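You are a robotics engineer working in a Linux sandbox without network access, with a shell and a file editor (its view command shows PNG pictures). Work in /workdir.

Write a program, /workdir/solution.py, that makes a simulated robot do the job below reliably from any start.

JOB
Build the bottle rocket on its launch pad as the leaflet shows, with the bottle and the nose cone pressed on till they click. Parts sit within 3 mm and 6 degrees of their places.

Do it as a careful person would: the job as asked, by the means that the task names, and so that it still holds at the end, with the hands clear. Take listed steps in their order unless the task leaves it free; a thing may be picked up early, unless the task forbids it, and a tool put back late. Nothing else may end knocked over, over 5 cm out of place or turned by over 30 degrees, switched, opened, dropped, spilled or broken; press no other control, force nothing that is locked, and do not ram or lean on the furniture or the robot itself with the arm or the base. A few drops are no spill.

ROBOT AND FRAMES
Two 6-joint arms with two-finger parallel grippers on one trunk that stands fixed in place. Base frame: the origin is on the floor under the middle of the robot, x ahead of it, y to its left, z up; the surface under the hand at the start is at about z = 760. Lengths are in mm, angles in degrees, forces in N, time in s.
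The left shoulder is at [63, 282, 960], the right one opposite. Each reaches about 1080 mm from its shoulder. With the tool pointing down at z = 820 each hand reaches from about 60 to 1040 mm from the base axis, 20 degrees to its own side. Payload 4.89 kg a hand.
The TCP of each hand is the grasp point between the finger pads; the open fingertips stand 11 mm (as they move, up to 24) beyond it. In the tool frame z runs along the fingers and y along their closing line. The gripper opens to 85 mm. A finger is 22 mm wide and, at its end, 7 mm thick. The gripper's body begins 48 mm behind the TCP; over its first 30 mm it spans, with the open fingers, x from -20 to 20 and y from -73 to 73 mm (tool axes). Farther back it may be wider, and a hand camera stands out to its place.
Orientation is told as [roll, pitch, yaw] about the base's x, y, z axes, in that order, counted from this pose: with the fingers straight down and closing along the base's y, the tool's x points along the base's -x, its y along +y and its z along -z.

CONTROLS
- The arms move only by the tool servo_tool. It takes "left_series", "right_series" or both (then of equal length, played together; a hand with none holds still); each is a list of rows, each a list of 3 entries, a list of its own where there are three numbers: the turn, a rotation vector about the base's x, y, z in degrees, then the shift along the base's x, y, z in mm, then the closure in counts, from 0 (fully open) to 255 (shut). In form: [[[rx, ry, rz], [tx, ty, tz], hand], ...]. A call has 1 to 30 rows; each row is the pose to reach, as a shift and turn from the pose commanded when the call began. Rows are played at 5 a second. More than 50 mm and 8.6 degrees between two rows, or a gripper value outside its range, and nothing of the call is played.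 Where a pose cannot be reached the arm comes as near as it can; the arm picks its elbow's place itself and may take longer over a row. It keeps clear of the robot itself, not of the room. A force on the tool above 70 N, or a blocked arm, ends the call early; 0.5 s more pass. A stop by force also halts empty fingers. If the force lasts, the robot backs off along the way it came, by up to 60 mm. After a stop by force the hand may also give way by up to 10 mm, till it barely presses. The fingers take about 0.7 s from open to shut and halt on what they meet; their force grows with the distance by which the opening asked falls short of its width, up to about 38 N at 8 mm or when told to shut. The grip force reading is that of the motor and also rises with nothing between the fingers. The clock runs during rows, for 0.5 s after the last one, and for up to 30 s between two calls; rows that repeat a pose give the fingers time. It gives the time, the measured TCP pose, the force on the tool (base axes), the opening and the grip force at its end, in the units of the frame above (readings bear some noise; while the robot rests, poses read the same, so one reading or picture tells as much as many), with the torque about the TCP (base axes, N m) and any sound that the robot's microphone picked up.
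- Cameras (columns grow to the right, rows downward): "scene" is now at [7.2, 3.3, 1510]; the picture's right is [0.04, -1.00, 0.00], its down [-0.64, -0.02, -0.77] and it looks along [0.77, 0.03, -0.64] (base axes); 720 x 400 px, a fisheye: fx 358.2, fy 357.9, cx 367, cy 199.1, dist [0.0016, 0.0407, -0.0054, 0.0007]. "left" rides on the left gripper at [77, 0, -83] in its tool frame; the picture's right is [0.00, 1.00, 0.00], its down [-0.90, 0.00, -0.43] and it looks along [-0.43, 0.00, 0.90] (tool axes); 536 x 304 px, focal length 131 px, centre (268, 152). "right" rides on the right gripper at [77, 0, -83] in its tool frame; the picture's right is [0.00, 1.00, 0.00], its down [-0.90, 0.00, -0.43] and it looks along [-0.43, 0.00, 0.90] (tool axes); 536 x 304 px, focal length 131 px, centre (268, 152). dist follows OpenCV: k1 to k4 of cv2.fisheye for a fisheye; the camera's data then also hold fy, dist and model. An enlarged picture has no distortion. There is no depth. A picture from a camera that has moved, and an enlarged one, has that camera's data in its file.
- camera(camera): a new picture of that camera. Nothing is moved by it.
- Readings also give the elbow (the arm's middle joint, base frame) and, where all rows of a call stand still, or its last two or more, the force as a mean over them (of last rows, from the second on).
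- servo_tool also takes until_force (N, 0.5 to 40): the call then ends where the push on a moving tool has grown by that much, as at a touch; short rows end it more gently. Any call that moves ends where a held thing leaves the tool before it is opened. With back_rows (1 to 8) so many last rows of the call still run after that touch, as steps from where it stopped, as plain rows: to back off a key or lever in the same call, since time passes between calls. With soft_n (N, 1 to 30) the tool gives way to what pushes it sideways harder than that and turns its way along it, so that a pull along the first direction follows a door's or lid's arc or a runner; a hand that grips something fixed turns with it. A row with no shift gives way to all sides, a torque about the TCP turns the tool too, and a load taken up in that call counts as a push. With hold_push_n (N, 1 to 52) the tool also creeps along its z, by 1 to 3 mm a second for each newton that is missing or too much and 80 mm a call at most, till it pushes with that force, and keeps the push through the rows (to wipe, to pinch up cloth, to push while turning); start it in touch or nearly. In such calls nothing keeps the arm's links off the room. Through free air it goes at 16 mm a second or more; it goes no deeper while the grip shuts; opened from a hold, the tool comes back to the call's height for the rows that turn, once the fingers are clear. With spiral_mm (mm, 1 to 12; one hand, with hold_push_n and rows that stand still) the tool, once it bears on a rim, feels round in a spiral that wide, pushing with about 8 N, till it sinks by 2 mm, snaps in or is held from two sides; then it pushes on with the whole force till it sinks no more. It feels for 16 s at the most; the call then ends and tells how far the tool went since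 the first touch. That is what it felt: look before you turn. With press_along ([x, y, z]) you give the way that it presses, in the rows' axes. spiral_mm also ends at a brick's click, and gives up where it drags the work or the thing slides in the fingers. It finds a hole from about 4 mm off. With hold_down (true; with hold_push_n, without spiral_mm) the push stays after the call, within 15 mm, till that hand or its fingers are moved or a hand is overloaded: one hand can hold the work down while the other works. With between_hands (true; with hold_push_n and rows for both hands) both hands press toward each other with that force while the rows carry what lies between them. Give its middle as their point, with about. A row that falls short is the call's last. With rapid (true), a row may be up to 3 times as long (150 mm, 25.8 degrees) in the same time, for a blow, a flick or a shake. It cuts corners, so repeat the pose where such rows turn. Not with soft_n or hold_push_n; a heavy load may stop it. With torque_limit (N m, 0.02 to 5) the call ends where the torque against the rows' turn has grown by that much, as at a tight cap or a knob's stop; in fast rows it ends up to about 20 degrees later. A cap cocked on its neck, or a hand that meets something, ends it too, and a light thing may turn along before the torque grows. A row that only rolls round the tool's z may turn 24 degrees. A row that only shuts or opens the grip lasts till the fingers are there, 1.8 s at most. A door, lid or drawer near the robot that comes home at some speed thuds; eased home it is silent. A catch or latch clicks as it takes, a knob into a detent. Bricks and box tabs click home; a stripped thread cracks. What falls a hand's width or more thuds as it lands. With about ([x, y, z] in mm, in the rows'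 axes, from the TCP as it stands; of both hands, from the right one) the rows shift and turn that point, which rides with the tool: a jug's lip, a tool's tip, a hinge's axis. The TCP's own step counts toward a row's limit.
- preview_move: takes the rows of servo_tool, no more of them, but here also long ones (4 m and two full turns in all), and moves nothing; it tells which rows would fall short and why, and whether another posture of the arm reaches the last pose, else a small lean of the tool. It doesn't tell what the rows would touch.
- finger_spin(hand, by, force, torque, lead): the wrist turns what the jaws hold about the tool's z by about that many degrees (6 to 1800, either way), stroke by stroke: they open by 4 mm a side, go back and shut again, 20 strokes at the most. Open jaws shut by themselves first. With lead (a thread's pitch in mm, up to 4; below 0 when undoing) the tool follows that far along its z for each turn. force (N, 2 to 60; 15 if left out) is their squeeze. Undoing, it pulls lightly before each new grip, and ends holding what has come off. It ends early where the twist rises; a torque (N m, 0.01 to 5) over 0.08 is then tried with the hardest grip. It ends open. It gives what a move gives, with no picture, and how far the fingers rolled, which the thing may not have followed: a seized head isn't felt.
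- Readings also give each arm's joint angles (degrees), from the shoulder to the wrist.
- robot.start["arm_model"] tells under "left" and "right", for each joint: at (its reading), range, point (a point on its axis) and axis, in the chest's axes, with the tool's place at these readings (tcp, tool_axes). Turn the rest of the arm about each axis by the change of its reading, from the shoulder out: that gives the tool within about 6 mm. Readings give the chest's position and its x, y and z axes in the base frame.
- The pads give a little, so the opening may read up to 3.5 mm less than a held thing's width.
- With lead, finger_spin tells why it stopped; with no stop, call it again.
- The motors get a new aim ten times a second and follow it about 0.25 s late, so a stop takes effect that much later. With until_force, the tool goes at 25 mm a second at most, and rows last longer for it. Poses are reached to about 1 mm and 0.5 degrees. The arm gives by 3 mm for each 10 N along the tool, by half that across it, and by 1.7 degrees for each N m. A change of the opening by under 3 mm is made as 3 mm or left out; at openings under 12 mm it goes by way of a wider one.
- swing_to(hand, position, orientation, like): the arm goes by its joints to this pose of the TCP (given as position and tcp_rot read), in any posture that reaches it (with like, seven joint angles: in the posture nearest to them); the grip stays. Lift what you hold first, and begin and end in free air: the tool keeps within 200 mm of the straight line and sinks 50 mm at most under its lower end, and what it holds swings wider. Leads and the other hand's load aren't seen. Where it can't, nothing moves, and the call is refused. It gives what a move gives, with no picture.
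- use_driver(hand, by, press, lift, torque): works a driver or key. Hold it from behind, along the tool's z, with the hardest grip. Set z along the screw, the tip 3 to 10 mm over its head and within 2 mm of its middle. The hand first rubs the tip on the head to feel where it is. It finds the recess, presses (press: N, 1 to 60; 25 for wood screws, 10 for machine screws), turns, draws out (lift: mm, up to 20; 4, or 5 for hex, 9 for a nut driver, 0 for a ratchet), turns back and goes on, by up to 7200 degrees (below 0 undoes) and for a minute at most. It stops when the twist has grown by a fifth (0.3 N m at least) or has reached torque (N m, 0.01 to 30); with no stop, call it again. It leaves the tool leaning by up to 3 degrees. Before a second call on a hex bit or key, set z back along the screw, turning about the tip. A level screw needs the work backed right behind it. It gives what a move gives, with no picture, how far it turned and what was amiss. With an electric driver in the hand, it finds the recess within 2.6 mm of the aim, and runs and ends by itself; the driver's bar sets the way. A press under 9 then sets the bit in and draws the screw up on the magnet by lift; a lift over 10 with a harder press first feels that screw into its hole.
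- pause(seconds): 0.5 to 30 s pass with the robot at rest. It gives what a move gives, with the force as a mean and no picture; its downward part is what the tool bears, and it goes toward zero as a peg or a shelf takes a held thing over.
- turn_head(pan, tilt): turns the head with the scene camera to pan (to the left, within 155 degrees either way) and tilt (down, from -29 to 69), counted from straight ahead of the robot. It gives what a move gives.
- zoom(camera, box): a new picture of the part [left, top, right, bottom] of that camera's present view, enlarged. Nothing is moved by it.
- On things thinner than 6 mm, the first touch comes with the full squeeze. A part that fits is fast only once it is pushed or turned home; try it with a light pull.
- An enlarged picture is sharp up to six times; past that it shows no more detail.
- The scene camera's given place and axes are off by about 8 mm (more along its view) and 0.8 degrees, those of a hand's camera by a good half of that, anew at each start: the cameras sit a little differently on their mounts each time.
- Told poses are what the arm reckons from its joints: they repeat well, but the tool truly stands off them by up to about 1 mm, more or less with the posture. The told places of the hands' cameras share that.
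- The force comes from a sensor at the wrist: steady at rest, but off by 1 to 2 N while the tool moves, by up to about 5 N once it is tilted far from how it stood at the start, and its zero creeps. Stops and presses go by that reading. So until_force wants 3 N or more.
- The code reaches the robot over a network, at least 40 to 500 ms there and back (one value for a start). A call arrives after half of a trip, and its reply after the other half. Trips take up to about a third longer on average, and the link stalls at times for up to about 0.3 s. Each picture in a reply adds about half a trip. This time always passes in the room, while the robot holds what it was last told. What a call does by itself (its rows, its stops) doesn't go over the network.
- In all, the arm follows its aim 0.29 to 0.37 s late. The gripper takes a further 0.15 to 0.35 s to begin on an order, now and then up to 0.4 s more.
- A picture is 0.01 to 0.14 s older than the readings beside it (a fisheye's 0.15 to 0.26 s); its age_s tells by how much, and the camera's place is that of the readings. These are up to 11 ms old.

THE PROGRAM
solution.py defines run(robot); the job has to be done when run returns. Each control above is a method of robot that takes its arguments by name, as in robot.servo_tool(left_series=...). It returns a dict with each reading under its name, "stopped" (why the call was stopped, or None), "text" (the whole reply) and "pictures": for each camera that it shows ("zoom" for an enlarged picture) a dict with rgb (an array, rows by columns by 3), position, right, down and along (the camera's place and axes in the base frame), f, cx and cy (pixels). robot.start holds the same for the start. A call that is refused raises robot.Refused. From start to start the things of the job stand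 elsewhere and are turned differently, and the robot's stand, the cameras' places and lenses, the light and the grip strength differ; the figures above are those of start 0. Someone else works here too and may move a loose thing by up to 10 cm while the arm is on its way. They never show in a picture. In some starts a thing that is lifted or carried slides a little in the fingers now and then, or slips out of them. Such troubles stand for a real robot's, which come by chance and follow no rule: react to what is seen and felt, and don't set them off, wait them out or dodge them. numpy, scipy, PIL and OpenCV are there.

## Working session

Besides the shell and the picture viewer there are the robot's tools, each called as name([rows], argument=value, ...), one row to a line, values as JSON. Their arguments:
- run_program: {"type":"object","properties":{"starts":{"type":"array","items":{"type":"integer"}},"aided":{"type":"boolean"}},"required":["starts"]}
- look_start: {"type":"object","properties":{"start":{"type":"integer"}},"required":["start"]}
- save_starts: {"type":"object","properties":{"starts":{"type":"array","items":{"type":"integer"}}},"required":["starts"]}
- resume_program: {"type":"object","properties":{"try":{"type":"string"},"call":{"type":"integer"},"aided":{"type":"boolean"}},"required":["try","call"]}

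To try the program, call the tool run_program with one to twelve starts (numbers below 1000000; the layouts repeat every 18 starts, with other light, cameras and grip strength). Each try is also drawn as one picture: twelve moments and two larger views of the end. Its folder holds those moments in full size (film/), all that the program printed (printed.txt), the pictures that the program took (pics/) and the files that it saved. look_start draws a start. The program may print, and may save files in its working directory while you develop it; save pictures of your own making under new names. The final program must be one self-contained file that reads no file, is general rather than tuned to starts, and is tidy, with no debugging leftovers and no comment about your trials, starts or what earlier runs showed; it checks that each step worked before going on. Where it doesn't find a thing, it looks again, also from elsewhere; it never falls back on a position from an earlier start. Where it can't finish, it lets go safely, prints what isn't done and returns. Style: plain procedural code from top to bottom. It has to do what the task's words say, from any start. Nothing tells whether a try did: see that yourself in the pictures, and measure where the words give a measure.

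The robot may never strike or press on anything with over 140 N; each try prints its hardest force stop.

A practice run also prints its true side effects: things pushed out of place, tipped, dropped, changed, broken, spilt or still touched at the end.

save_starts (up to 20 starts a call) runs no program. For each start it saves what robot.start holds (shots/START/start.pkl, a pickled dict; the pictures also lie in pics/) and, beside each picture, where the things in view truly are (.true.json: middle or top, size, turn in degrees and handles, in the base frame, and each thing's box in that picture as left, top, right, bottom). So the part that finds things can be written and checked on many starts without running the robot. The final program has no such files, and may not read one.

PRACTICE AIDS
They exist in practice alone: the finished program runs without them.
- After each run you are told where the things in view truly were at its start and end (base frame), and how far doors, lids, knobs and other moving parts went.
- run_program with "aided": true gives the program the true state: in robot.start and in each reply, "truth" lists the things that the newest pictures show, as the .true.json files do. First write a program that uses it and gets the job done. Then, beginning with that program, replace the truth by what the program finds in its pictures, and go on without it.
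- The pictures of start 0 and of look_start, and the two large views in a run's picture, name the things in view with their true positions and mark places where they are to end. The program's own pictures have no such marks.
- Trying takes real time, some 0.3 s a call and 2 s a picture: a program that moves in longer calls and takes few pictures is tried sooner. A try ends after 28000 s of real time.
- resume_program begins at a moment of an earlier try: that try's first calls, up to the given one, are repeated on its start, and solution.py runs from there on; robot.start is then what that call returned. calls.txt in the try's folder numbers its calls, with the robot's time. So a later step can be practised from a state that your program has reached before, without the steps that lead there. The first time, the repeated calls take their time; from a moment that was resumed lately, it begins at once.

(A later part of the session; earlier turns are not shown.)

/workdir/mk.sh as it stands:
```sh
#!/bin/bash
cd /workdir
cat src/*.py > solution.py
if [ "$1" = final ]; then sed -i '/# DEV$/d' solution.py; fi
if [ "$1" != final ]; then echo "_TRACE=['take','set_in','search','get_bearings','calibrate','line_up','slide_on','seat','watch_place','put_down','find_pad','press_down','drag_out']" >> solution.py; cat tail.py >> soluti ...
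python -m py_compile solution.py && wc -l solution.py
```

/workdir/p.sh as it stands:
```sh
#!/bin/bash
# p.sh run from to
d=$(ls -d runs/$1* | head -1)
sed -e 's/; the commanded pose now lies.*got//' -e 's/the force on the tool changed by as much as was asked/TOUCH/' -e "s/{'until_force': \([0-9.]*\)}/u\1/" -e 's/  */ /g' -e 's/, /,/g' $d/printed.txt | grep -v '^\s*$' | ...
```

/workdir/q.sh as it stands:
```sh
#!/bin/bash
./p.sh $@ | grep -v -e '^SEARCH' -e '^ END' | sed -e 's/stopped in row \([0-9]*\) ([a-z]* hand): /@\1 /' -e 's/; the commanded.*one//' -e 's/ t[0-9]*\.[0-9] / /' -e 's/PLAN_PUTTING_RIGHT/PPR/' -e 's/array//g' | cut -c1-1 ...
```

```bash
cd /workdir && sed -n 900,1290p solution.py
```

```text
MOUNTS = {"left": MOUNT, "right": MOUNT}
GAINS = {"left": 1.0, "right": 1.0}


def view_of(hand, picture):
    tool = shift(READINGS[hand + "_position"])
    axes = np.c_[picture["right"], picture["down"], picture["along"]]
    tool[:3, :3] = Rotation.from_matrix(axes).as_matrix() @ MOUNT[:3, :3].T
    return {"rgb": np.clip(picture["rgb"] * GAINS[hand], 0, 255).astype(np.uint8),
            "f": picture["f"], "centre": np.array([picture["cx"], picture["cy"]]) - 0.5,
            "tool": tool, "camera": tool @ MOUNTS[hand], "opening": opening_of(hand)}


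def look(robot, hand, point, span):
    """An enlarged picture about the point, which shows that many mm of its surroundings."""
    whole = view_of(hand, robot.start["pictures"][hand])
    whole["camera"] = tool_pose(hand) @ MOUNTS[hand]
    size = np.array(whole["rgb"].shape[1::-1], float)
    depth = apply(inv(whole["camera"]), point)[2]
    half = size / 2 / np.clip(size[1] * depth / whole["f"] / span, 1, 6)
    middle = np.clip(project(whole, point), half, size - half)
    box = np.r_[np.maximum(middle - half, 0), np.minimum(middle + half, size)]
    return view_of(hand, call(robot, "zoom", camera=hand, box=box.tolist())["pictures"]["zoom"])


def calibrate(robot, hand, lean):
    """Find how the camera sits on its mount from a picture of the open fingers."""
    park(robot, hand, lean)
    set_opening(robot, hand, 85)
    view = look(robot, hand, apply(tool_pose(hand), (5, 0, 0)), 77)
    fingers = [apply(inv(MOUNT), piece) for piece in finger_pieces(view["opening"])]
    options = []
    for offset in box((0, -5, 5), (0, -5, 5), (0, -9, 9)):
        fitted, share = fit([(view, fingers, "not bright")], view["camera"] @ shift(offset),
                            (3, 3, 5, 0.35, 0.35, 0.35), 8, fingers_hide=False)
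        options.append((share - norm(offset) / 200, fitted))
    share, fitted = best_of(options)
    if share > 0.6:
        MOUNTS[hand] = MOUNT @ inv(fitted) @ view["camera"]
    return share > 0.6


def go_to_see(robot, hand, point, distance, yaw=0.0, tilt=20.0):
    """Bring the camera that far from the point, looking as nearly as it can along that yaw and tilt."""
    balls, others, options = hand_balls(hand), obstacles(hand), []
    for turned, tilted, off_axis, farther in itertools.product(
            (0, -25, 25, -50, 50), (0, -12, 12, 24, 36), (5, 15, 25), (0, 40, 90)):
        sight = pointing(yaw + turned, tilt + tilted)[:3, 2]
        pose = pointing(yaw + turned, tilt + tilted - off_axis)
        pose[:3, 3] = point - sight * (distance + farther) - apply(pose, MOUNT[:3, 3])
        options.append((abs(turned) / 2 + abs(tilted) + off_axis / 3 + farther / 4, pose))
    for _, pose in sorted(options, key=lambda option: option[0]):
        spare, gap = room(hand, pose, balls, others)
        if spare > 15 and gap > 25 and not travel(robot, hand, pose):
            return True
    return False


def on_mat(across):
    """The point of the mat at that share of its width from the right."""
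    front, right, left = SCENE["mat"]
    return np.array([front + 85, right + across * (left - right), BOARD])


def survey(robot, hand, point, yaw=0.0):
    """A wide view about the point."""
    go_to_see(robot, hand, point, 350, yaw, 20)
    return look(robot, hand, point, 500)


def is_known(name, pose):
    return any(norm(middle_of(name, pose) - middle_of(other, place)) < (22 if other.startswith(name) else 4)
               for other, place in known_parts())


def missing(name):
    """How many parts of that name are not accounted for."""
    return (2 if "fin" in name else 1) - sum(other.startswith(name) for other, _ in known_parts())


def forget(name, pose):
    LAST_SEEN[name] = middle_of(name, pose)
    LOOSE[name] = [other for other in LOOSE[name] if other is not pose]


def scan(robot, hand, wide, names):
    """Enlarge what looks like these parts in the wide view, and note where they are."""
    close_views = []
    for name in names:
        for rough in spot(wide, name):
            if not missing(name) or is_known(name, rough):
                continue
            middle = middle_of(name, rough)
            view = next((v for point, v in close_views if norm(point - middle) < 45), None)
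            if view is None:
                view = look(robot, hand, middle, 150 if "fin" in name else 170)
                close_views.append((middle, view))
            for pose in recognise(view, name):
                if missing(name) and not is_known(name, pose):
                    LOOSE.setdefault(name, []).append(pose)


def see_again(robot, hand, name, pose, otherwise=None):
    """The part's pose from a close picture, if that still shows it there."""
    seen, share = measure_resting(look(robot, hand, middle_of(name, pose), 120), name, pose)
    unmoved = norm(middle_of(name, seen) - middle_of(name, pose)) < 1.5
    return seen if share > (0.35 if unmoved else 0.55) else otherwise


def check_loose_parts(robot, hand, point):
    """What went wrong near the point may have moved other parts too; these then count as missing."""
    for name, pose in known_parts():
        if name in LOOSE and norm(middle_of(name, pose) - point) < 220 and see_again(robot, hand, name, pose) is None:
            forget(name, pose)


def examine(robot, hand, name, point, yaw, guesses=()):
    """Look from two sides for the part near that point, and note its pose if it is there."""
    views, patches, guesses = [], [], list(guesses)
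    for turned in (-45, 45):
        go_to_see(robot, hand, point, 210, yaw + turned, 22)
        view = look(robot, hand, point, 140)
        near = [patch for patch in stray_patches(view, name)
                if norm(on_level(view, patch.mean(0), point[2]) - point) < 45]
        views.append(view)
        patches += sorted(near, key=cv2.contourArea)[-1:]
        if not (patches or guesses or name == "collar"):
            return
    if norm(views[0]["camera"][:3, 3] - views[1]["camera"][:3, 3]) < 40:
        return
    if len(patches) == 2 and name != "bottle":
        guesses += match_hulls(views, patches, name)
    if name == "collar":
        guesses += match_collar(views, point)
    pose = recognise_fallen(views, guesses, name)
    if pose is not None and not is_known(name, pose):
        LOOSE.setdefault(name, []).append(pose)
        FIXTURES["boards"] = boards_around(views, name, pose)


def examine_candidates(robot, hand, wide, name, yaw):
    """Examine what looks like such a part in the wide view, beginning where one was last seen."""
    points = [on_level(wide, patch.mean(0), TABLE + 20) for patch in stray_patches(wide, name)]
    points += [middle_of(name, pose) for pose in spot(wide, name)[:1] if name == "collar"]
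    for point in sorted(points, key=lambda p: norm(p - LAST_SEEN.get(name, p))):
        if missing(name):
            examine(robot, hand, name, point, yaw)


def search(robot, hand, wanted):
    """Look from one place after another till all parts of that name are found, and note others on the way."""
    side = SIDE[hand]
    own, far = on_mat(0.5 + 0.2 * side), on_mat(0.5 - 0.2 * side)
    lost_at = np.r_[LAST_SEEN.get(wanted, own)[:2], BOARD]
    places = ((hand, lost_at, 0), (hand, own, 30), (hand, on_mat(0.5) - 220 * X, 0), (OTHER[hand], far, 0),
              ("left", on_mat(1.1) - 220 * X, 0), ("right", on_mat(-0.1) - 220 * X, 0),
              (hand, on_mat(0.5), -30), (OTHER[hand], lost_at, 30))
    for k, (seeker, middle, yaw) in enumerate(places):
        if not missing(wanted):
            break
        park(robot, OTHER[seeker])
        set_opening(robot, seeker, 85)
        wide = survey(robot, seeker, middle, yaw * side)
        if k == 0:
            check_loose_parts(robot, seeker, middle)
        if missing("bottle"):
            scan(robot, seeker, wide, ["bottle"])
        for name in filter(missing, ("cone", "red fin", "yellow fin", "collar")):
            examine_candidates(robot, seeker, wide, name, yaw * side / 2)


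def find_pad(robot, hand):
    """Find the launch pad; what is built on it has gone with it."""
    for across, yaw in ((0.5, 0), (0.5, -30 * SIDE[hand]), (0.5 + 0.2 * SIDE[hand], 20 * SIDE[hand])):
        wide = survey(robot, hand, on_mat(across), yaw)
        for rough in spot(wide, "pad"):
            for pose in recognise(look(robot, hand, middle_of("pad", rough), 170), "pad")[:1]:
                moved = shift(*(pose - BUILT.setdefault("pad", pose))[:2, 3])
                BUILT.update({name: moved @ place for name, place in BUILT.items()})
                return True
    return False


def overview(robot, hand, lean):
    """All that the hand's camera sees from over the table's front."""
    park(robot, hand, lean)
    return look(robot, hand, apply(tool_pose(hand), (0, 0, 100)), 1000)


def get_bearings(robot):
    """Calibrate the hand cameras, then find the mat, the leaflet and the parts."""
    for hand in SIDE:
        if not any(calibrate(robot, hand, lean) for lean in (0, -20, 25)):
            print(f"The {hand} camera could not be calibrated.")
    for lean in (0, 25):
        SCENE["mat"] = SCENE.get("mat") or find_mat([overview(robot, hand, lean) for hand in SIDE])
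    for across, yaw in ((0.24, 0), (0.3, -20)):
        if SCENE["mat"] and not SCENE.get("leaflet"):
            views = {hand: survey(robot, hand, on_mat(0.5 + across * SIDE[hand]), yaw * SIDE[hand])
                     for hand in ("right", "left")}
            SCENE["leaflet"] = find_leaflet(views.values())
    if not SCENE.get("leaflet"):
        return False
    for hand, names in (("left", ["pad", "collar", "red fin", "yellow fin"]), ("right", ["bottle", "cone"])):
        GAINS[hand] = colour_gains(views[hand])
        scan(robot, hand, look(robot, hand, on_mat(0.5 + 0.24 * SIDE[hand]), 500), names)
    for k, pose in enumerate(LOOSE.get("red fin", []) + LOOSE.get("yellow fin", [])):
        FIXTURES[f"holder {k}"] = balls_at(pose, BALLS["holder"])
    park(robot, "right")
    if "pad" in LOOSE:
        BUILT["pad"] = LOOSE.pop("pad")[0]
    return "pad" in BUILT or find_pad(robot, "left")


# ---------------------------------------------------------------- choosing grips

# Each step: the hand, what the part goes on, and its place on that.
STEPS = {
    "collar": ("left", "pad", shift(0, 0, DECK)),
    "red fin on the left": ("left", "collar", turn(Z, 90) @ shift(24, 0, 3)),
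    "red fin on the right": ("left", "collar", turn(Z, -90) @ shift(24, 0, 3)),
    "yellow fin in front": ("left", "collar", turn(Z, 180) @ shift(24, 0, 3)),
    "yellow fin at the back": ("left", "collar", shift(24, 0, 3)),
    "bottle": ("right", "collar", shift(0, 0, 29.5)),
    "cone": ("right", "bottle", shift(0, 0, 124.5)),
}
TURNS = {"collar": range(0, 360, 90), "fin": [0], "bottle": range(0, 360, 10), "cone": range(0, 360, 15)}
WIDTH = {"collar": 58.7, "fin": 4.7, "bottle": 52.8, "cone": 57.1}
DEPTH = {"collar": 56.1, "fin": 40.5, "bottle": 26.5, "cone": 22.5}         # how far a part slides on
JUST_CLEAR = {"collar": 36.0, "fin": 48.0, "bottle": 50.0, "cone": 70.0}    # the open hand's way back off it
# Where a lying fin can be held by its edges: the closing line's angle to its foot, its middle x and z, the width.
ACROSS_FIN = ((0, 23.75, 12, 52.3), (39, 18.3, 16.8, 53.3), (90, 15, 31.5, 60.0))
FAILED_GRIPS = []


def part_of(step):
    return " ".join(step.split()[:2])


def place_of(step):
    _, base, place = STEPS[step]
    return (shift(BUILT["pad"][:3, 3]) if base == "pad" else BUILT[base]) @ place


def building_grips(kind):
    """Grips with which a part can be set in: a cost, the tool's pose in the part's frame, the width."""
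    if kind == "collar":
        grips = [(lean / 6, shift(0, 0, 36) @ pointing(0, lean)) for lean in (0, 12, 24, 34)]
    elif kind == "fin":
        grips = [(abs(lean) / 6, shift(x, 0, 48) @ pointing(0, lean))
                 for x, lean in ((21, 0), (21, 6), (21, 12), (21, 24), (21, 34), (24, -6), (26, -12))]
    elif kind == "cone":
        grips = [(abs(lean - 25) / 6, shift(0, 0, z) @ pointing(0, lean))
                 for z, lean in ((31, 12), (28, 25), (26, 37), (24, 48), (23, 60))]
    else:
        grips = [(abs(lean - 62) / 5 + abs(z - 102) / 8, shift(0, 0, z) @ pointing(0, lean) @ shift(0, 0, -9))
                 for lean in (50, 60, 70, 78, 88) for z in (74, 88, 102, 116, 128) if lean > 50 or z > 104]
    return [(cost, grip, WIDTH[kind]) for cost, grip in grips]


def tip_at(point, tool, opening, way):
    """The tool, turned as it is, with the part of its fingers that is farthest that way at the point."""
    corners = apply(tool, np.vstack(finger_pieces(opening)[::2]))
    ahead = corners @ way
    return shift(point - corners[ahead > ahead.max() - 0.3].mean(0)) @ tool


def handling_grips(kind):
    """Grips with which a part that lies badly can be lifted and put down better."""
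    if kind == "fin":
        grips = [(0, shift(24, 0, 32) @ pointing(yaw, lean) @ shift(0, 0, -16), WIDTH[kind])
                 for yaw in (0, 180) for lean in range(-165, 181, 15)]
        for side, flip in itertools.product((1, -1), (0, 180)):
            for lean in (35, 45, 55, 65):
                tool = pointing(90 * side, lean) @ turn(Z, flip)
                point = (23.75, 2 * side, 7 + 12.4 * np.sin(np.radians(lean)))
                grips.append((abs(lean - 55) / 10, tip_at(point, tool, 52.3, side * Y), 52.3))
            for (angle, x, z, width), lean in itertools.product(ACROSS_FIN, (90, 70, 110, 50, 130)):
                tool = turn(Y, -angle) @ pointing(90 * side, lean) @ turn(Z, flip)
                grips.append((angle / 10 + abs(lean - 90) / 5, tip_at((x, 2 * side, z), tool, width, side * Y), width))
        return grips
    height, yaw, width = {"collar": (24, 45, 52.6), "bottle": (92, 0, 52.8), "cone": (22, 0, 57.1)}[kind]
    grips = building_grips(kind)
    for lean, flip in itertools.product((35, 50, 65, 90, 120) + (150, 180) * (kind == "collar"), (0, 180)):
        grips.append((0, shift(0, 0, height) @ pointing(yaw, lean) @ turn(Z, flip) @ shift(0, 0, -9), width))
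        if kind == "collar" and lean <= 120:
            grips.append((5, tip_at((-20.5, 0, 22), pointing(0, lean) @ turn(Z, flip), 15.8, X), 15.8))
    return grips


def merit(hand, poses, balls, others):
    """How well the arm fits at all these tool poses; minus infinity if it does not."""
    spare, gap = np.min([room(hand, pose, balls, others) for pose in poses], axis=0)
    if spare < 3 or gap < -5:
        return -np.inf
    return min(spare, 35) / 2 + min(gap, 4) * 4 + min(gap, 12) - abs(arm_at(hand, poses[0])[1]) / 35


def is_alike(a, b):
    """Whether two tool poses put the fingers in about the same places, either way round."""
    return norm((a - b)[:3, 3]) < 15 and min(abs(a[:3, 1] @ b[:3, 1]), a[:3, 2] @ b[:3, 2]) > 0.9


def best_pick(hand, name, pose, grip, width):
    """The merit of the best turn of the grip about a loose part, and the grip so turned."""
    kind, others, options = kind_of(name), obstacles(hand, pose), []
    balls = np.vstack([gripper_balls(width + 18), gripper_balls(width)])
    for angle in TURNS[kind]:
        tool = pose @ turn(Z, angle) @ grip
        failures = sum(is_alike(tool, bad) for bad in FAILED_GRIPS)
        if tool[2, 2] < -0.15 and failures < 2:
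            way = [tool, tool @ shift(0, 0, -30), tool @ shift(0, 0, -JUST_CLEAR[kind] - 25), raised(tool, 60)]
            ease = merit(hand, way, balls, others) - 20 * abs(tool[2, 1]) - 40 * failures
            options.append((ease, turn(Z, angle) @ grip))
    return best_of(options)


def best_turn(hand, step, held):
    """The merit of the best turn of the held part about its place, and that turn."""
    kind = kind_of(step)
    balls, others = gripper_balls(WIDTH[kind] + 6), obstacles(hand)
    tools = [(place_of(step) @ turn(Z, angle) @ inv(held), angle) for angle in TURNS[kind]]
    return best_of((merit(hand, [tool, raised(tool, DEPTH[kind] + 30)], balls, others), angle) for tool, angle in tools)


def best_rest(hand, name, pose, held, width):
    """The merit of the best way to put a held part on the bare table before the mat, and its pose there.

    Upright is best, but the bottle is laid on its side. Else a part stays turned as at that pose,
    or gets a quarter turn if that is head down, with its top toward the robot.
    """
    kind, balls, others, options = kind_of(name), gripper_balls(width + 18), obstacles(hand), []
    spots = [np.array([SCENE["mat"][0] - back, y * SIDE[hand], TABLE]) for back in (80, 150) for y in (110, 230)]
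    spot = max(spots, key=lambda p: min((norm(others[:, :3] - p) - others[:, 3]).min(), 110))
    lying = [pose] + [pose @ inv(held) @ turn(Y, angle) @ held for angle in (90, -90) if pose[2, 2] < -0.3]
    if kind == "bottle":
        lying = [swing(held[2, :3] * (1, 1, 0), -Z)]
    attitudes = [(40 - 120 * min(p[2, 2], 0), 180, turn(Z, -heading(p[:3, 2])) @ p) for p in lying]
    attitudes += [(0, 0, np.eye(4))] * (kind != "bottle")
    for (cost, best_yaw, attitude), yaw in itertools.product(attitudes, range(-180, 180, 30)):
        rest = turn(Z, best_yaw + yaw) @ attitude
        rest = shift(spot - (*middle_of(name, rest)[:2], lowest_point(name, rest))) @ rest
        tool = rest @ inv(held)
        if tool[2, 2] < -0.3:
            ease = merit(hand, [tool, raised(tool, 60), tool @ shift(0, 0, -70)], balls, others)
            options.append((ease - cost - abs(yaw) / 6, rest))
    return best_of(options)


def plan_step(hand, step):
    """The loose part to take for this step, the grip on it and its width; or None."""
    name, options = part_of(step), []
    for cost, grip, width in building_grips(kind_of(step)):
        at_place = best_turn(hand, step, inv(grip))
        for pose in LOOSE.get(name, []) if at_place else []:
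            pick = best_pick(hand, name, pose, grip, width)
            if pick:
                options.append((pick[0] + at_place[0] - cost, (pose, pick[1], width)))
    return (best_of(options) or (0, None))[1]


def plan_putting_right(hand, name, pose):
    """A grip, and its width, with which a part that lies badly can be put down better; or None."""
    options = []
    for cost, grip, width in handling_grips(kind_of(name)):
        pick = best_pick(hand, name, pose, grip, width)
        rest = pick and best_rest(hand, name, pose, inv(pick[1]), width)
        if rest:
            options.append((pick[0] + rest[0] - cost, (pick[1], width)))
    return (best_of(options) or (0, None))[1]


def plan_dragging(hand, name, pose):
    """The tool's pose on top of a lying part, and the shift that drags it to the most room; or None."""
    others, options = obstacles(hand, pose), []
    standing = others[others[:, 2] + others[:, 3] > BOARD + 3]
    for yaw, lean, way in itertools.product(range(-90, 91, 45), (0, 20), lathe((55, 0))[::3]):
        tool = tip_at(middle_of(name, pose) + 3 * Z, pointing(yaw, lean), 0, -Z)
        balls = np.vstack([gripper_balls(0), balls_at(inv(tool) @ raised(pose, 4), BALLS[kind_of(name)])])
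        ease = min(merit(hand, [raised(tool, height) for height in (3, 50)], gripper_balls(0), others),
                   merit(hand, [shift(way * part) @ tool for part in (0.4, 0.7, 1)], balls, others))
        end = middle_of(name, pose) + way
        free = min((norm(standing[:, :3] - end) - standing[:, 3]).min(), -behind_leaflet(end))
        options.append((ease + free, (tool, way)))
    return (best_of(options) or (0, None))[1]


# ---------------------------------------------------------------- taking and putting down

SQUEEZE = {"collar": 10.0, "fin": 10.0, "bottle": 7.3, "cone": 7.1}    # the opening asked, under the width
```

```bash
cd /workdir && sed -n 1290,1650p solution.py; cat v.py t34.py tf.py
```

```text
SQUEEZE = {"collar": 10.0, "fin": 10.0, "bottle": 7.3, "cone": 7.1}    # the opening asked, under the width
BOTTLE_LIGHTLY = 3.3        # loose enough for it to come off a peg without the board


def still_holds(hand):
    """Whether the part is between the fingers; if it is gone, it counts as missing."""
    if hand in HELD:
        LAST_SEEN[HELD[hand][0]] = tool_pose(hand)[:3, 3]
        if closure_for(opening_of(hand) - 2) >= CLOSURE[hand]:
            print(f"The {HELD.pop(hand)[0]} has slipped out of the fingers.")
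    return hand in HELD


def let_go(robot, hand, width):
    """Open the fingers clear of that width and draw them straight back."""
    HELD.pop(hand, None)
    set_opening(robot, hand, width + 18)
    move(robot, hand, within_reach(hand, tool_pose(hand) @ shift(0, 0, -70)), 10)


def take(robot, hand, name, pose, grip, width):
    """Take up the loose part at that pose. If that fails, the part counts as missing.

    One that was just found at the same place a second time may be hidden from close by, and is taken all the same.
    """
    kind = kind_of(name)
    confirmed = pose if norm(middle_of(name, pose) - LAST_SEEN.get(name, 0)) < 3 else None
    clear = grip @ shift(0, 0, -JUST_CLEAR[kind])
    set_opening(robot, hand, width + 18)
    stopped = travel(robot, hand, pose @ clear @ shift(0, 0, -35))
    FAILED_GRIPS.append(pose @ grip)
    forget(name, pose)
    if stopped or move(robot, hand, pose @ clear, 10, until_force=6):
        return False
    pose = see_again(robot, hand, name, pose, confirmed)
    if pose is not None:
        move(robot, hand, pose @ clear @ shift(0, 0, 2))
        if move(robot, hand, pose @ grip, 5, until_force=5) and kind != "fin":
            grip = grip @ shift(0, 0, max((inv(pose @ grip) @ tool_pose(hand))[2, 3], -9))
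        pose = see_again(robot, hand, name, pose, confirmed)
    if pose is None or norm((pose @ grip - tool_pose(hand))[:3, 3]) > 6:
        move(robot, hand, within_reach(hand, tool_pose(hand) @ shift(0, 0, -60)), 10)
        return False
    move(robot, hand, pose @ grip, 2, until_force=5)
    set_opening(robot, hand, width - (BOTTLE_LIGHTLY if kind == "bottle" else SQUEEZE[kind]))
    if not -4 < opening_of(hand) - width < 7:
        let_go(robot, hand, width)
        return False
    FAILED_GRIPS.pop()
    HELD[hand] = (name, inv(grip))
    move(robot, hand, raised(tool_pose(hand), 25), 2 if kind == "bottle" else 5)
    set_opening(robot, hand, width - SQUEEZE[kind])
    move(robot, hand, raised(tool_pose(hand), 35), 12)
    return still_holds(hand)


def measure_held(robot, hand, side_views=()):
    """Note how the part sits in the fingers now; it may have slid in them."""
    name, held = HELD[hand]
    view = look(robot, hand, middle_of(name, tool_pose(hand) @ held), 115)
    narrowed = min(1, (view["opening"] + 0.8) / WIDTH["bottle"]) if name == "bottle" else 1
    options = []
    for slid in range(-6, 37, 6):
        pose = raised(view["tool"] @ held, -slid)
        for reach in (5, 2):
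            pose, share = measure([view, *side_views], name, pose, (3, 0.5, 4, 0.7, 5, 0.7), reach,
                                  inv(pose) @ view["tool"], narrowed=narrowed)
        options.append((share - norm((pose - view["tool"] @ held)[:3, 3]) / 300, pose))
    share, pose = best_of(options)
    if share > 0.35:
        HELD[hand] = (name, inv(view["tool"]) @ pose)
    return share > 0.35


def put_down(robot, hand):
    """Put the held part on the bare table, upright if it can be."""
    name, held = HELD[hand]
    choice = best_rest(hand, name, tool_pose(hand) @ held, held, opening_of(hand))
    if choice is None:
        return
    rest = choice[1]
    if travel(robot, hand, raised(rest @ inv(held), 50)) or not still_holds(hand):
        return
    measure_held(robot, hand)
    tool = rest @ inv(HELD[hand][1])
    move(robot, hand, raised(tool, 8), 5, until_force=4)
    move(robot, hand, raised(tool, -6), 0.8, until_force=3)
    if still_holds(hand):
        let_go(robot, hand, opening_of(hand))


def drag_out(robot, hand, name, pose, tool, way):
    """Drag a part that no grip fits on toward more room, under the shut fingers."""
    set_opening(robot, hand, 0)
    stopped = travel(robot, hand, raised(tool, 50))
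    forget(name, pose)
    if not stopped:
        if move(robot, hand, raised(tool, -6), 2, until_force=3):
            move(robot, hand, shift(way) @ tool_pose(hand), 2, hold_push_n=6)
        move(robot, hand, within_reach(hand, raised(tool_pose(hand), 60)), 10)


def look_on_rocket(robot, step):
    """A part that was lost over the rocket may have come to rest on it."""
    hand, name, place = STEPS[step][0], part_of(step), place_of(step)
    if missing(name) and name in LAST_SEEN and norm((LAST_SEEN[name] - place[:3, 3])[:2]) < 60:
        depth = DEPTH[kind_of(step)]
        park(robot, OTHER[hand])
        set_opening(robot, hand, 85)
        examine(robot, hand, name, middle_of(name, raised(place, 0.7 * depth)), 0,
                [raised(place, height) for height in np.arange(0, depth + 10, 10)])


def fetch(robot, step):
    """Try to take up the step's part with a grip that lets it be set in, or to put right one that lies badly.

    Returns False if there is nothing to try.
    """
    hand, name = STEPS[step][0], part_of(step)
    look_on_rocket(robot, step)
    search(robot, hand, name)
    park(robot, OTHER[hand])
    fallen = [pose for pose in LOOSE.get(name, []) if "fin" in name and not is_upright(pose)]
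    choice = None if fallen else plan_step(hand, step)
    if choice:
        take(robot, hand, name, *choice)
        return True
    for pose, helper in itertools.product(fallen or LOOSE.get(name, []), (hand, OTHER[hand])):
        park(robot, OTHER[helper])
        choice = plan_putting_right(helper, name, pose)
        if choice:
            if take(robot, helper, name, pose, *choice):
                put_down(robot, helper)
            return not still_holds(helper)
    for pose, helper in itertools.product(fallen, (hand, OTHER[hand])):
        park(robot, OTHER[helper])
        choice = plan_dragging(helper, name, pose)
        if choice:
            drag_out(robot, helper, name, pose, *choice)
            return True
    return False


# ---------------------------------------------------------------- setting a part in its place

PUSH = {"collar": 8.0, "fin": 12.0, "bottle": 6.0, "cone": 8.0}
CLICKS = ("bottle", "cone")


def covered_by(view, hand, load=True):
    """The pixels that the hand's fingers and its load take up."""
    area = area_of(view, finger_pieces(opening_of(hand)), tool_pose(hand), 1.5)
    if load and hand in HELD:
        name, held = HELD[hand]
        area |= area_of(view, SHAPES[kind_of(name)], tool_pose(hand) @ held, 1)
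    return area


def measure_base(robot, step, seer):
    """Note where the part stands that this step's part goes on; the rest of the rocket goes with it."""
    hand, base, _ = STEPS[step]
    old = BUILT[base]
    view = look(robot, seer, middle_of(base, old), {"pad": 150, "collar": 80, "bottle": 120}[base])
    view["covered"] = covered_by(view, hand)
    pose, share = measure([view], base, old, (3, 3, 0.7, 0.3, 0.3, 6), 5)
    pose, share = measure([view], base, pose, (2, 2, 0.3, 0.2, 0.2, 3), 2)
    if share > 0.4:
        moved = shift(*pose[:2, 3]) @ turn(Z, heading(pose[:3, 0]) - heading(old[:3, 0])) @ shift(*-old[:2, 3])
        BUILT.update({name: moved @ place for name, place in BUILT.items()})
        BUILT[base] = pose
    return share > 0.4


def watch_place(robot, step):
    """Bring the idle hand's camera beside the step's place. Returns whether the rocket is still there."""
    hand, base, _ = STEPS[step]
    top = BUILT[base][:3, 3] + (0, 0, np.vstack(SHAPES[base])[:, 2].max())
    set_opening(robot, OTHER[hand], 85)
    go_to_see(robot, OTHER[hand], top + (0, 0, 20), 260, 45 * SIDE[hand], 58)
    return measure_base(robot, step, OTHER[hand]) or measure_base(robot, step, hand)


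def side_view(robot, step):
    """A picture of the step's place by the idle hand, brought into line with the working hand's."""
    hand, base, _ = STEPS[step]
    part = tool_pose(hand) @ HELD[hand][1] if hand in HELD else place_of(step)
    ends = middle_of(base, BUILT[base]), middle_of(step, part)
    view = look(robot, OTHER[hand], np.mean(ends, 0), norm(ends[1] - ends[0]) + 80)
    view["covered"] = covered_by(view, hand)
    seen, share = measure([view], base, BUILT[base], (2, 2, 2, 0.1, 0.1, 0.1), 4)
    if share > 0.35:
        view["camera"] = shift((BUILT[base] - seen)[:3, 3]) @ view["camera"]
    view["covered"] = covered_by(view, hand, load=False)
    return view


def line_up(robot, step, angle):
    """Bring the held part just over its place. Returns whether it is there."""
    hand = STEPS[step][0]
    for _ in range(4):
        measure_base(robot, step, hand)
        if not (still_holds(hand) and measure_held(robot, hand, [side_view(robot, step)])):
            return False
        goal = raised(place_of(step) @ turn(Z, angle), DEPTH[kind_of(step)] + 6)
        error = norm((tool_pose(hand) @ HELD[hand][1] - goal)[:3, 3] * (1, 1, 0.2))
        if error < 0.8:
            break
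        move(robot, hand, goal @ inv(HELD[hand][1]), 5, until_force=5)
    return error < 2.5


def height_over(step):
    """How far the held part still is above its place."""
    hand = STEPS[step][0]
    return (tool_pose(hand) @ HELD[hand][1] - place_of(step))[2, 3]


def slide_on(robot, step, angle):
    """Lower the lined-up part till it sits, feeling for the way in if it catches. Returns whether it went on."""
    hand, kind = STEPS[step][0], kind_of(step)
    move(robot, hand, raised(place_of(step) @ turn(Z, angle) @ inv(HELD[hand][1]), 3), 1.2, until_force=5)
    if still_holds(hand) and height_over(step) > 7:
        measure_held(robot, hand, [side_view(robot, step)])
    if still_holds(hand) and height_over(step) > 7:
        AIM.pop(hand, None)
        call(robot, "servo_tool", **{hand + "_series": [[[0, 0, 0], [0, 0, 0], CLOSURE[hand]]] * 3},
             hold_push_n=8, spiral_mm=4, press_along=[0, 0, -1])
    if not still_holds(hand) or height_over(step) > DEPTH[kind] - 10:
        return False
    move(robot, hand, raised(tool_pose(hand), -height_over(step) - 16), 1, until_force=PUSH[kind])
    return True


def square_up(robot, step):
    """Turn the collar back, by the held fin in its slot, if it has been turned on its peg."""
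    hand = STEPS[step][0]
    if measure_base(robot, step, hand) and abs(heading(BUILT["collar"][:3, 0])) > 2.5:
        axis = shift(BUILT["collar"][:3, 3])
        move(robot, hand, axis @ turn(Z, -heading(BUILT["collar"][:3, 0])) @ inv(axis) @ tool_pose(hand), 2)
        measure_base(robot, step, hand)


def set_in(robot, step):
    """Carry the held part to its place. Returns whether it has left the hand there."""
    hand, kind = STEPS[step][0], kind_of(step)
    choice = best_turn(hand, step, HELD[hand][1])
    if choice is None:
        return False
    over = within_reach(hand, raised(place_of(step) @ turn(Z, choice[1]) @ inv(HELD[hand][1]), DEPTH[kind] + 40))
    travel(robot, hand, over)
    lost = not still_holds(hand)
    if norm((over - tool_pose(hand))[:3, 3]) > 10:
        return False
    if not watch_place(robot, step):
        park(robot, hand)
        find_pad(robot, OTHER[hand])
        park(robot, OTHER[hand])
        return False
    if lost or line_up(robot, step, choice[1]) and slide_on(robot, step, choice[1]) or not still_holds(hand):
        if kind == "fin" and still_holds(hand):
            square_up(robot, step)
        let_go(robot, hand, WIDTH[kind])
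        return True
    move(robot, hand, within_reach(hand, raised(tool_pose(hand), 35)), 5)
    return False


def press_down(robot, step, pose, forces):
    """Press on the top of the part at that pose with the shut fingers, harder each time till it clicks."""
    hand = STEPS[step][0]
    corners = apply(pose, np.vstack(SHAPES[kind_of(step)]))
    top = corners[corners[:, 2] > corners[:, 2].max() - 2].mean(0)
    balls, others, options = gripper_balls(0), obstacles(hand), []
    for yaw, lean in itertools.product(range(-40, 61, 20), (0, 10, 20, 30)):
        tool = tip_at(top, pointing(-SIDE[hand] * yaw, lean), 0, -Z)
        ease = merit(hand, [raised(tool, 14), raised(tool, 40)], balls, others)
        options.append((ease - lean / 5 - abs(yaw - 20) / 40, tool))
    choice = best_of(options)
    if choice is None or travel(robot, hand, raised(choice[1], 30)):
        return
    set_opening(robot, hand, 0)
    tool = choice[1]
    if move(robot, hand, raised(tool, (place_of(step) - pose)[2, 3] - 10), 2, until_force=4):
        for force in forces:
            if "snap" not in SOUNDS:
                move(robot, hand, raised(tool_pose(hand), -force), force / 28, until_force=force)
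    move(robot, hand, raised(tool, 30), 10)


def pose_at_place(robot, step):
    """The pose of the step's part if both hands' cameras show it upright at or over its place; else None."""
    hand, name, place = STEPS[step][0], part_of(step), place_of(step)
    views, options = [look(robot, hand, middle_of(name, place), 130), side_view(robot, step)], []
    for height in range(0, int(DEPTH[kind_of(step)]), 8):
        pose, share = measure(views, name, raised(place, height), (2, 2, 4, 2, 2, 2), 5,
                              shift(middle_of(name, np.eye(4))))
        options.append((share - height / 300, pose))
    share, pose = best_of(options)
    if share > 0.35 and norm((pose - place)[:2, 3]) < 4 and norm(rotvec(inv(place) @ pose)) < 6:
        return pose
    return None


def seat(robot, step):
    """See that the part that was let go is at its place, and press it home. Returns whether it is home."""
    for forces in ((21, 28, 35), (35, 45), ()):
        pose = pose_at_place(robot, step)
        if pose is None:
            break
        BUILT[step] = pose
        if "snap" in SOUNDS if step in CLICKS else (pose - place_of(step))[2, 3] < 2.5:
            BUILT[step] = place_of(step)
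            return True
        if forces:
            press_down(robot, step, pose, forces if step in CLICKS else (PUSH[kind_of(step)],))
    BUILT.pop(step, None)
    return False


def carry_out(robot, step):
    """Do one step of the leaflet and check it. Returns whether it is done."""
    hand, misses = STEPS[step][0], 0
    for _ in range(24):
        if not still_holds(hand):
            misses = 0
            if not fetch(robot, step):
                return False
            continue
        SOUNDS.clear()
        if set_in(robot, step):
            if seat(robot, step):
                return True
        elif still_holds(hand):
            misses += 1
            if misses >= 3:
                put_down(robot, hand)
    return False


def run(robot):
    READINGS.update(robot.start)
    undone = list(STEPS)
    try:
        if get_bearings(robot):
            while undone and carry_out(robot, undone[0]):
                undone.pop(0)
        else:
            print("The mat, the leaflet or the launch pad was not found.")
    except robot.Refused as refusal:
        print("A call was refused:", refusal)
    for hand in SIDE:
        if still_holds(hand):
            put_down(robot, hand)
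        park(robot, hand)
    print("Not done: " + ", ".join(undone) if undone else "The rocket is built.")
# v.py run n n n ... : draw views with fits
from dev import *
import dev
load('d_find'); from dev import *
d=glob.glob(f'runs/{sys.argv[1]}*')[0] if '_' not in sys.argv[1] else 'runs/'+sys.argv[1]
L=pickle.load(open(d+'/log.pkl','rb')); ns=[int(a) for a in sys.argv[2:] if a.isdigit()]; raw='raw' in sys.argv
ims=[];labs=[]; k=1.5 if len(ns)<=4 else 1
for v in L['views']:
    if v['n'] in ns:
        im=cv2.resize(v['rgb'],None,fx=k,fy=k,interpolation=cv2.INTER_CUBIC)
        if not raw:
            for name,p0,p,s in v['fits']: draw(v,layers_of(name,v,p),p,k,im)
        ims.append(im); labs.append(f"{v['n']} "+' '.join(f'{f[0]} {f[3]:.2f}' for f in v['fits']))
sheet(ims,'o.png',cols=min(len(ims),2 if len(ns)<=4 else 3),labels=labs)
# t34.py RUN n n n: collar masks in dev views
from dev import *
import dev
load('d_find'); from dev import *
def open_run(r):
    L=pickle.load(open(f'runs/{r}/log.pkl','rb'))
    SCENE.clear(); SCENE.update(L['scene']); BUILT.clear(); BUILT.update(L['built']); LOOSE.clear(); LOOSE.update(L['loose'])
    return L,{v['n']:v for v in L['views']}
if __name__=='__main__':
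    ims=[];labs=[]
    for a in sys.argv[1:]:
        r,ns=a.split(':'); L,V=open_run(r); LOOSE.pop('collar',None)
        for n in map(int,ns.split(',')):
            v=V[n]; im=v['rgb'].copy()
            P=stray_patches(v,'collar'); cv2.drawContours(im,[p[:,None] for p in P],-1,(0,0,255),1)
            f,r_,l=SCENE['leaflet']; page=apply(shift(f,0,TABLE)@turn(Y,30),[(0,r_,0),(0,l,0),(0,l,100),(0,r_,100)])
            cv2.polylines(im,[project(v,page).astype(np.int32)],True,(255,255,0))
            ims.append(im); labs.append(f'{r} {n}')
    sheet(ims,'o.png',cols=3,labels=labs)
# show the failed takes of a run
import sys,subprocess,re
for r in sys.argv[1:]:
    L=subprocess.run(['./q.sh',r],capture_output=True,text=True).stdout.splitlines()
    for i,l in enumerate(L):
        if l.startswith('TAKE') and 'False' in l:
            j=max(k for k in range(i) if L[k].startswith(('PPR','PLAN_STEP')))
            f=[x for x in L[:j] if 'fallen#' in x][-1:]
            print('==',r,*[x[:110] for x in f]); print(L[j][:90])
            for x in L[j+3:i-1]:
                if 'see#' in x or 'TOUCH' in x or 'TRAVEL' in x or '/' in x and not x.rstrip().endswith('/0') : print(x[:125])
```

```bash
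cd /workdir && python v.py 055_start16 71 92 110 && ./q.sh 055_start16 | grep -n "fallen#" | head -20
```

```text
73: fallen#71 red fin [ 938.4 317.8 765.4 -158.1 32.4] ny-0.49 share 0.50 err[-8.9 8.5 21.4 0.9] tilt87
95: fallen#92 red fin [ 945.1 318.4 765.8 -160.7 33.6] ny-0.50 share 0.49 err[-8.7 8.5 21. 1.3] tilt88
114: fallen#110 red fin [ 945.4 318.3 766. -160.9 33.4] ny-0.50 share 0.50 err[-8.3 8.6 21.4 1.1] tilt88
136: fallen#131 red fin [ 951.4 319.7 766.1 -162.9 33.7] ny-0.50 share 0.49 err[-8.4 8.7 21.1 1.1] tilt88
155: fallen#149 red fin [ 951.4 319.7 765.7 -163. 34. ] ny-0.51 share 0.50 err[-8.1 8.6 20.8 1. ] tilt88
```

View /workdir/o.png

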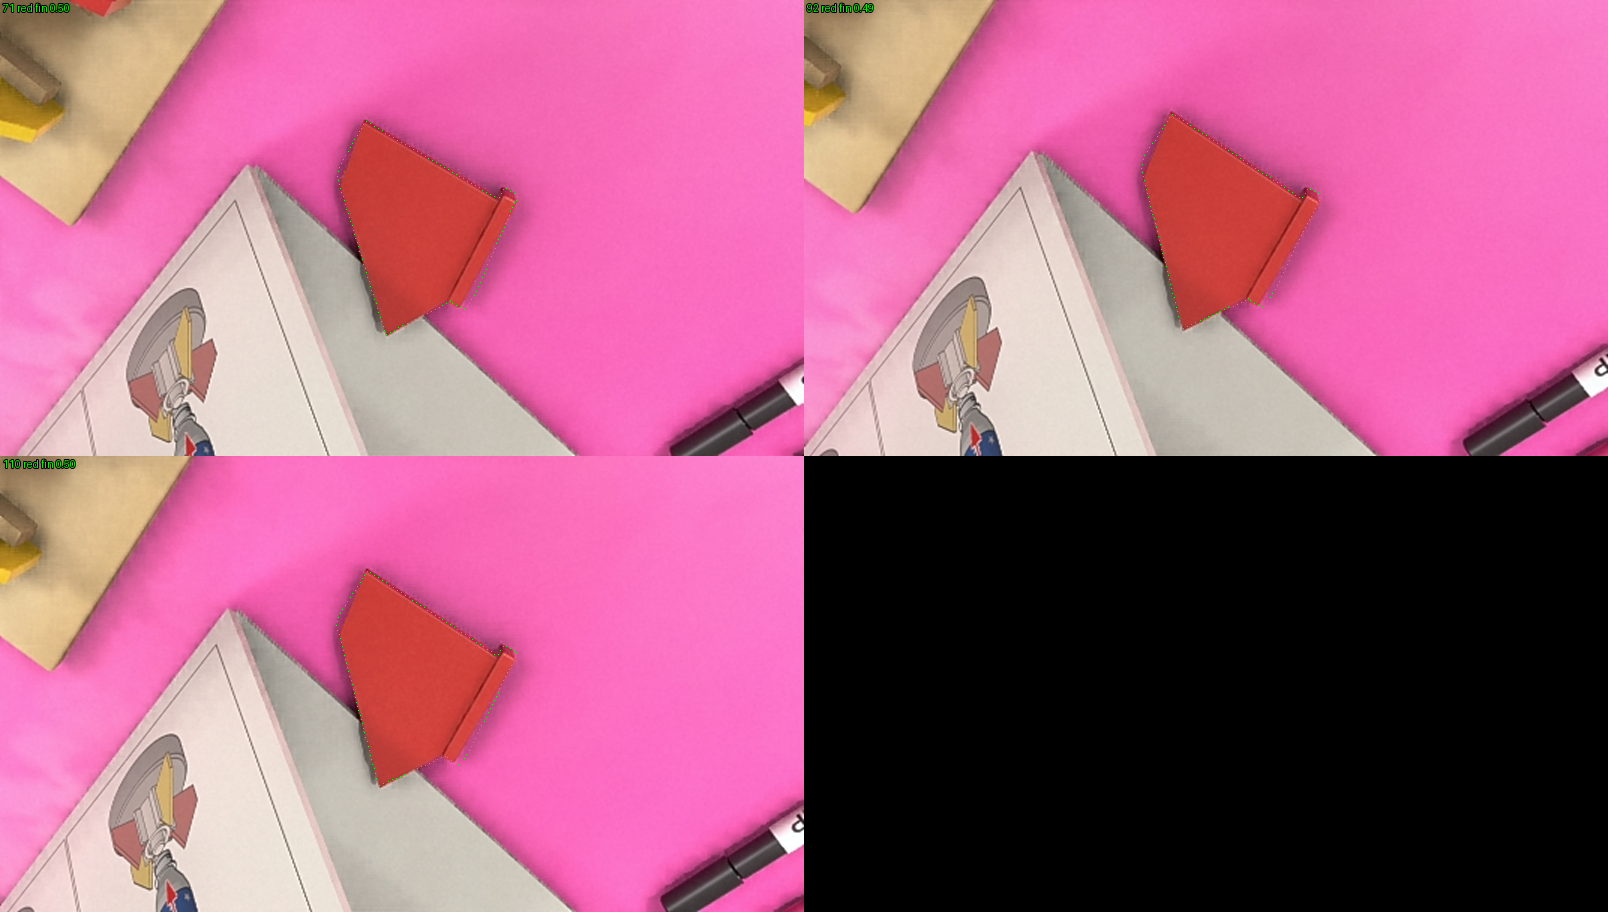

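```bash
cd /workdir && ./mk.sh final && cp solution.py solution_v8.py && rm -rf src_v8 && cp -r src src_v8
```

```text
1644 solution.py
```

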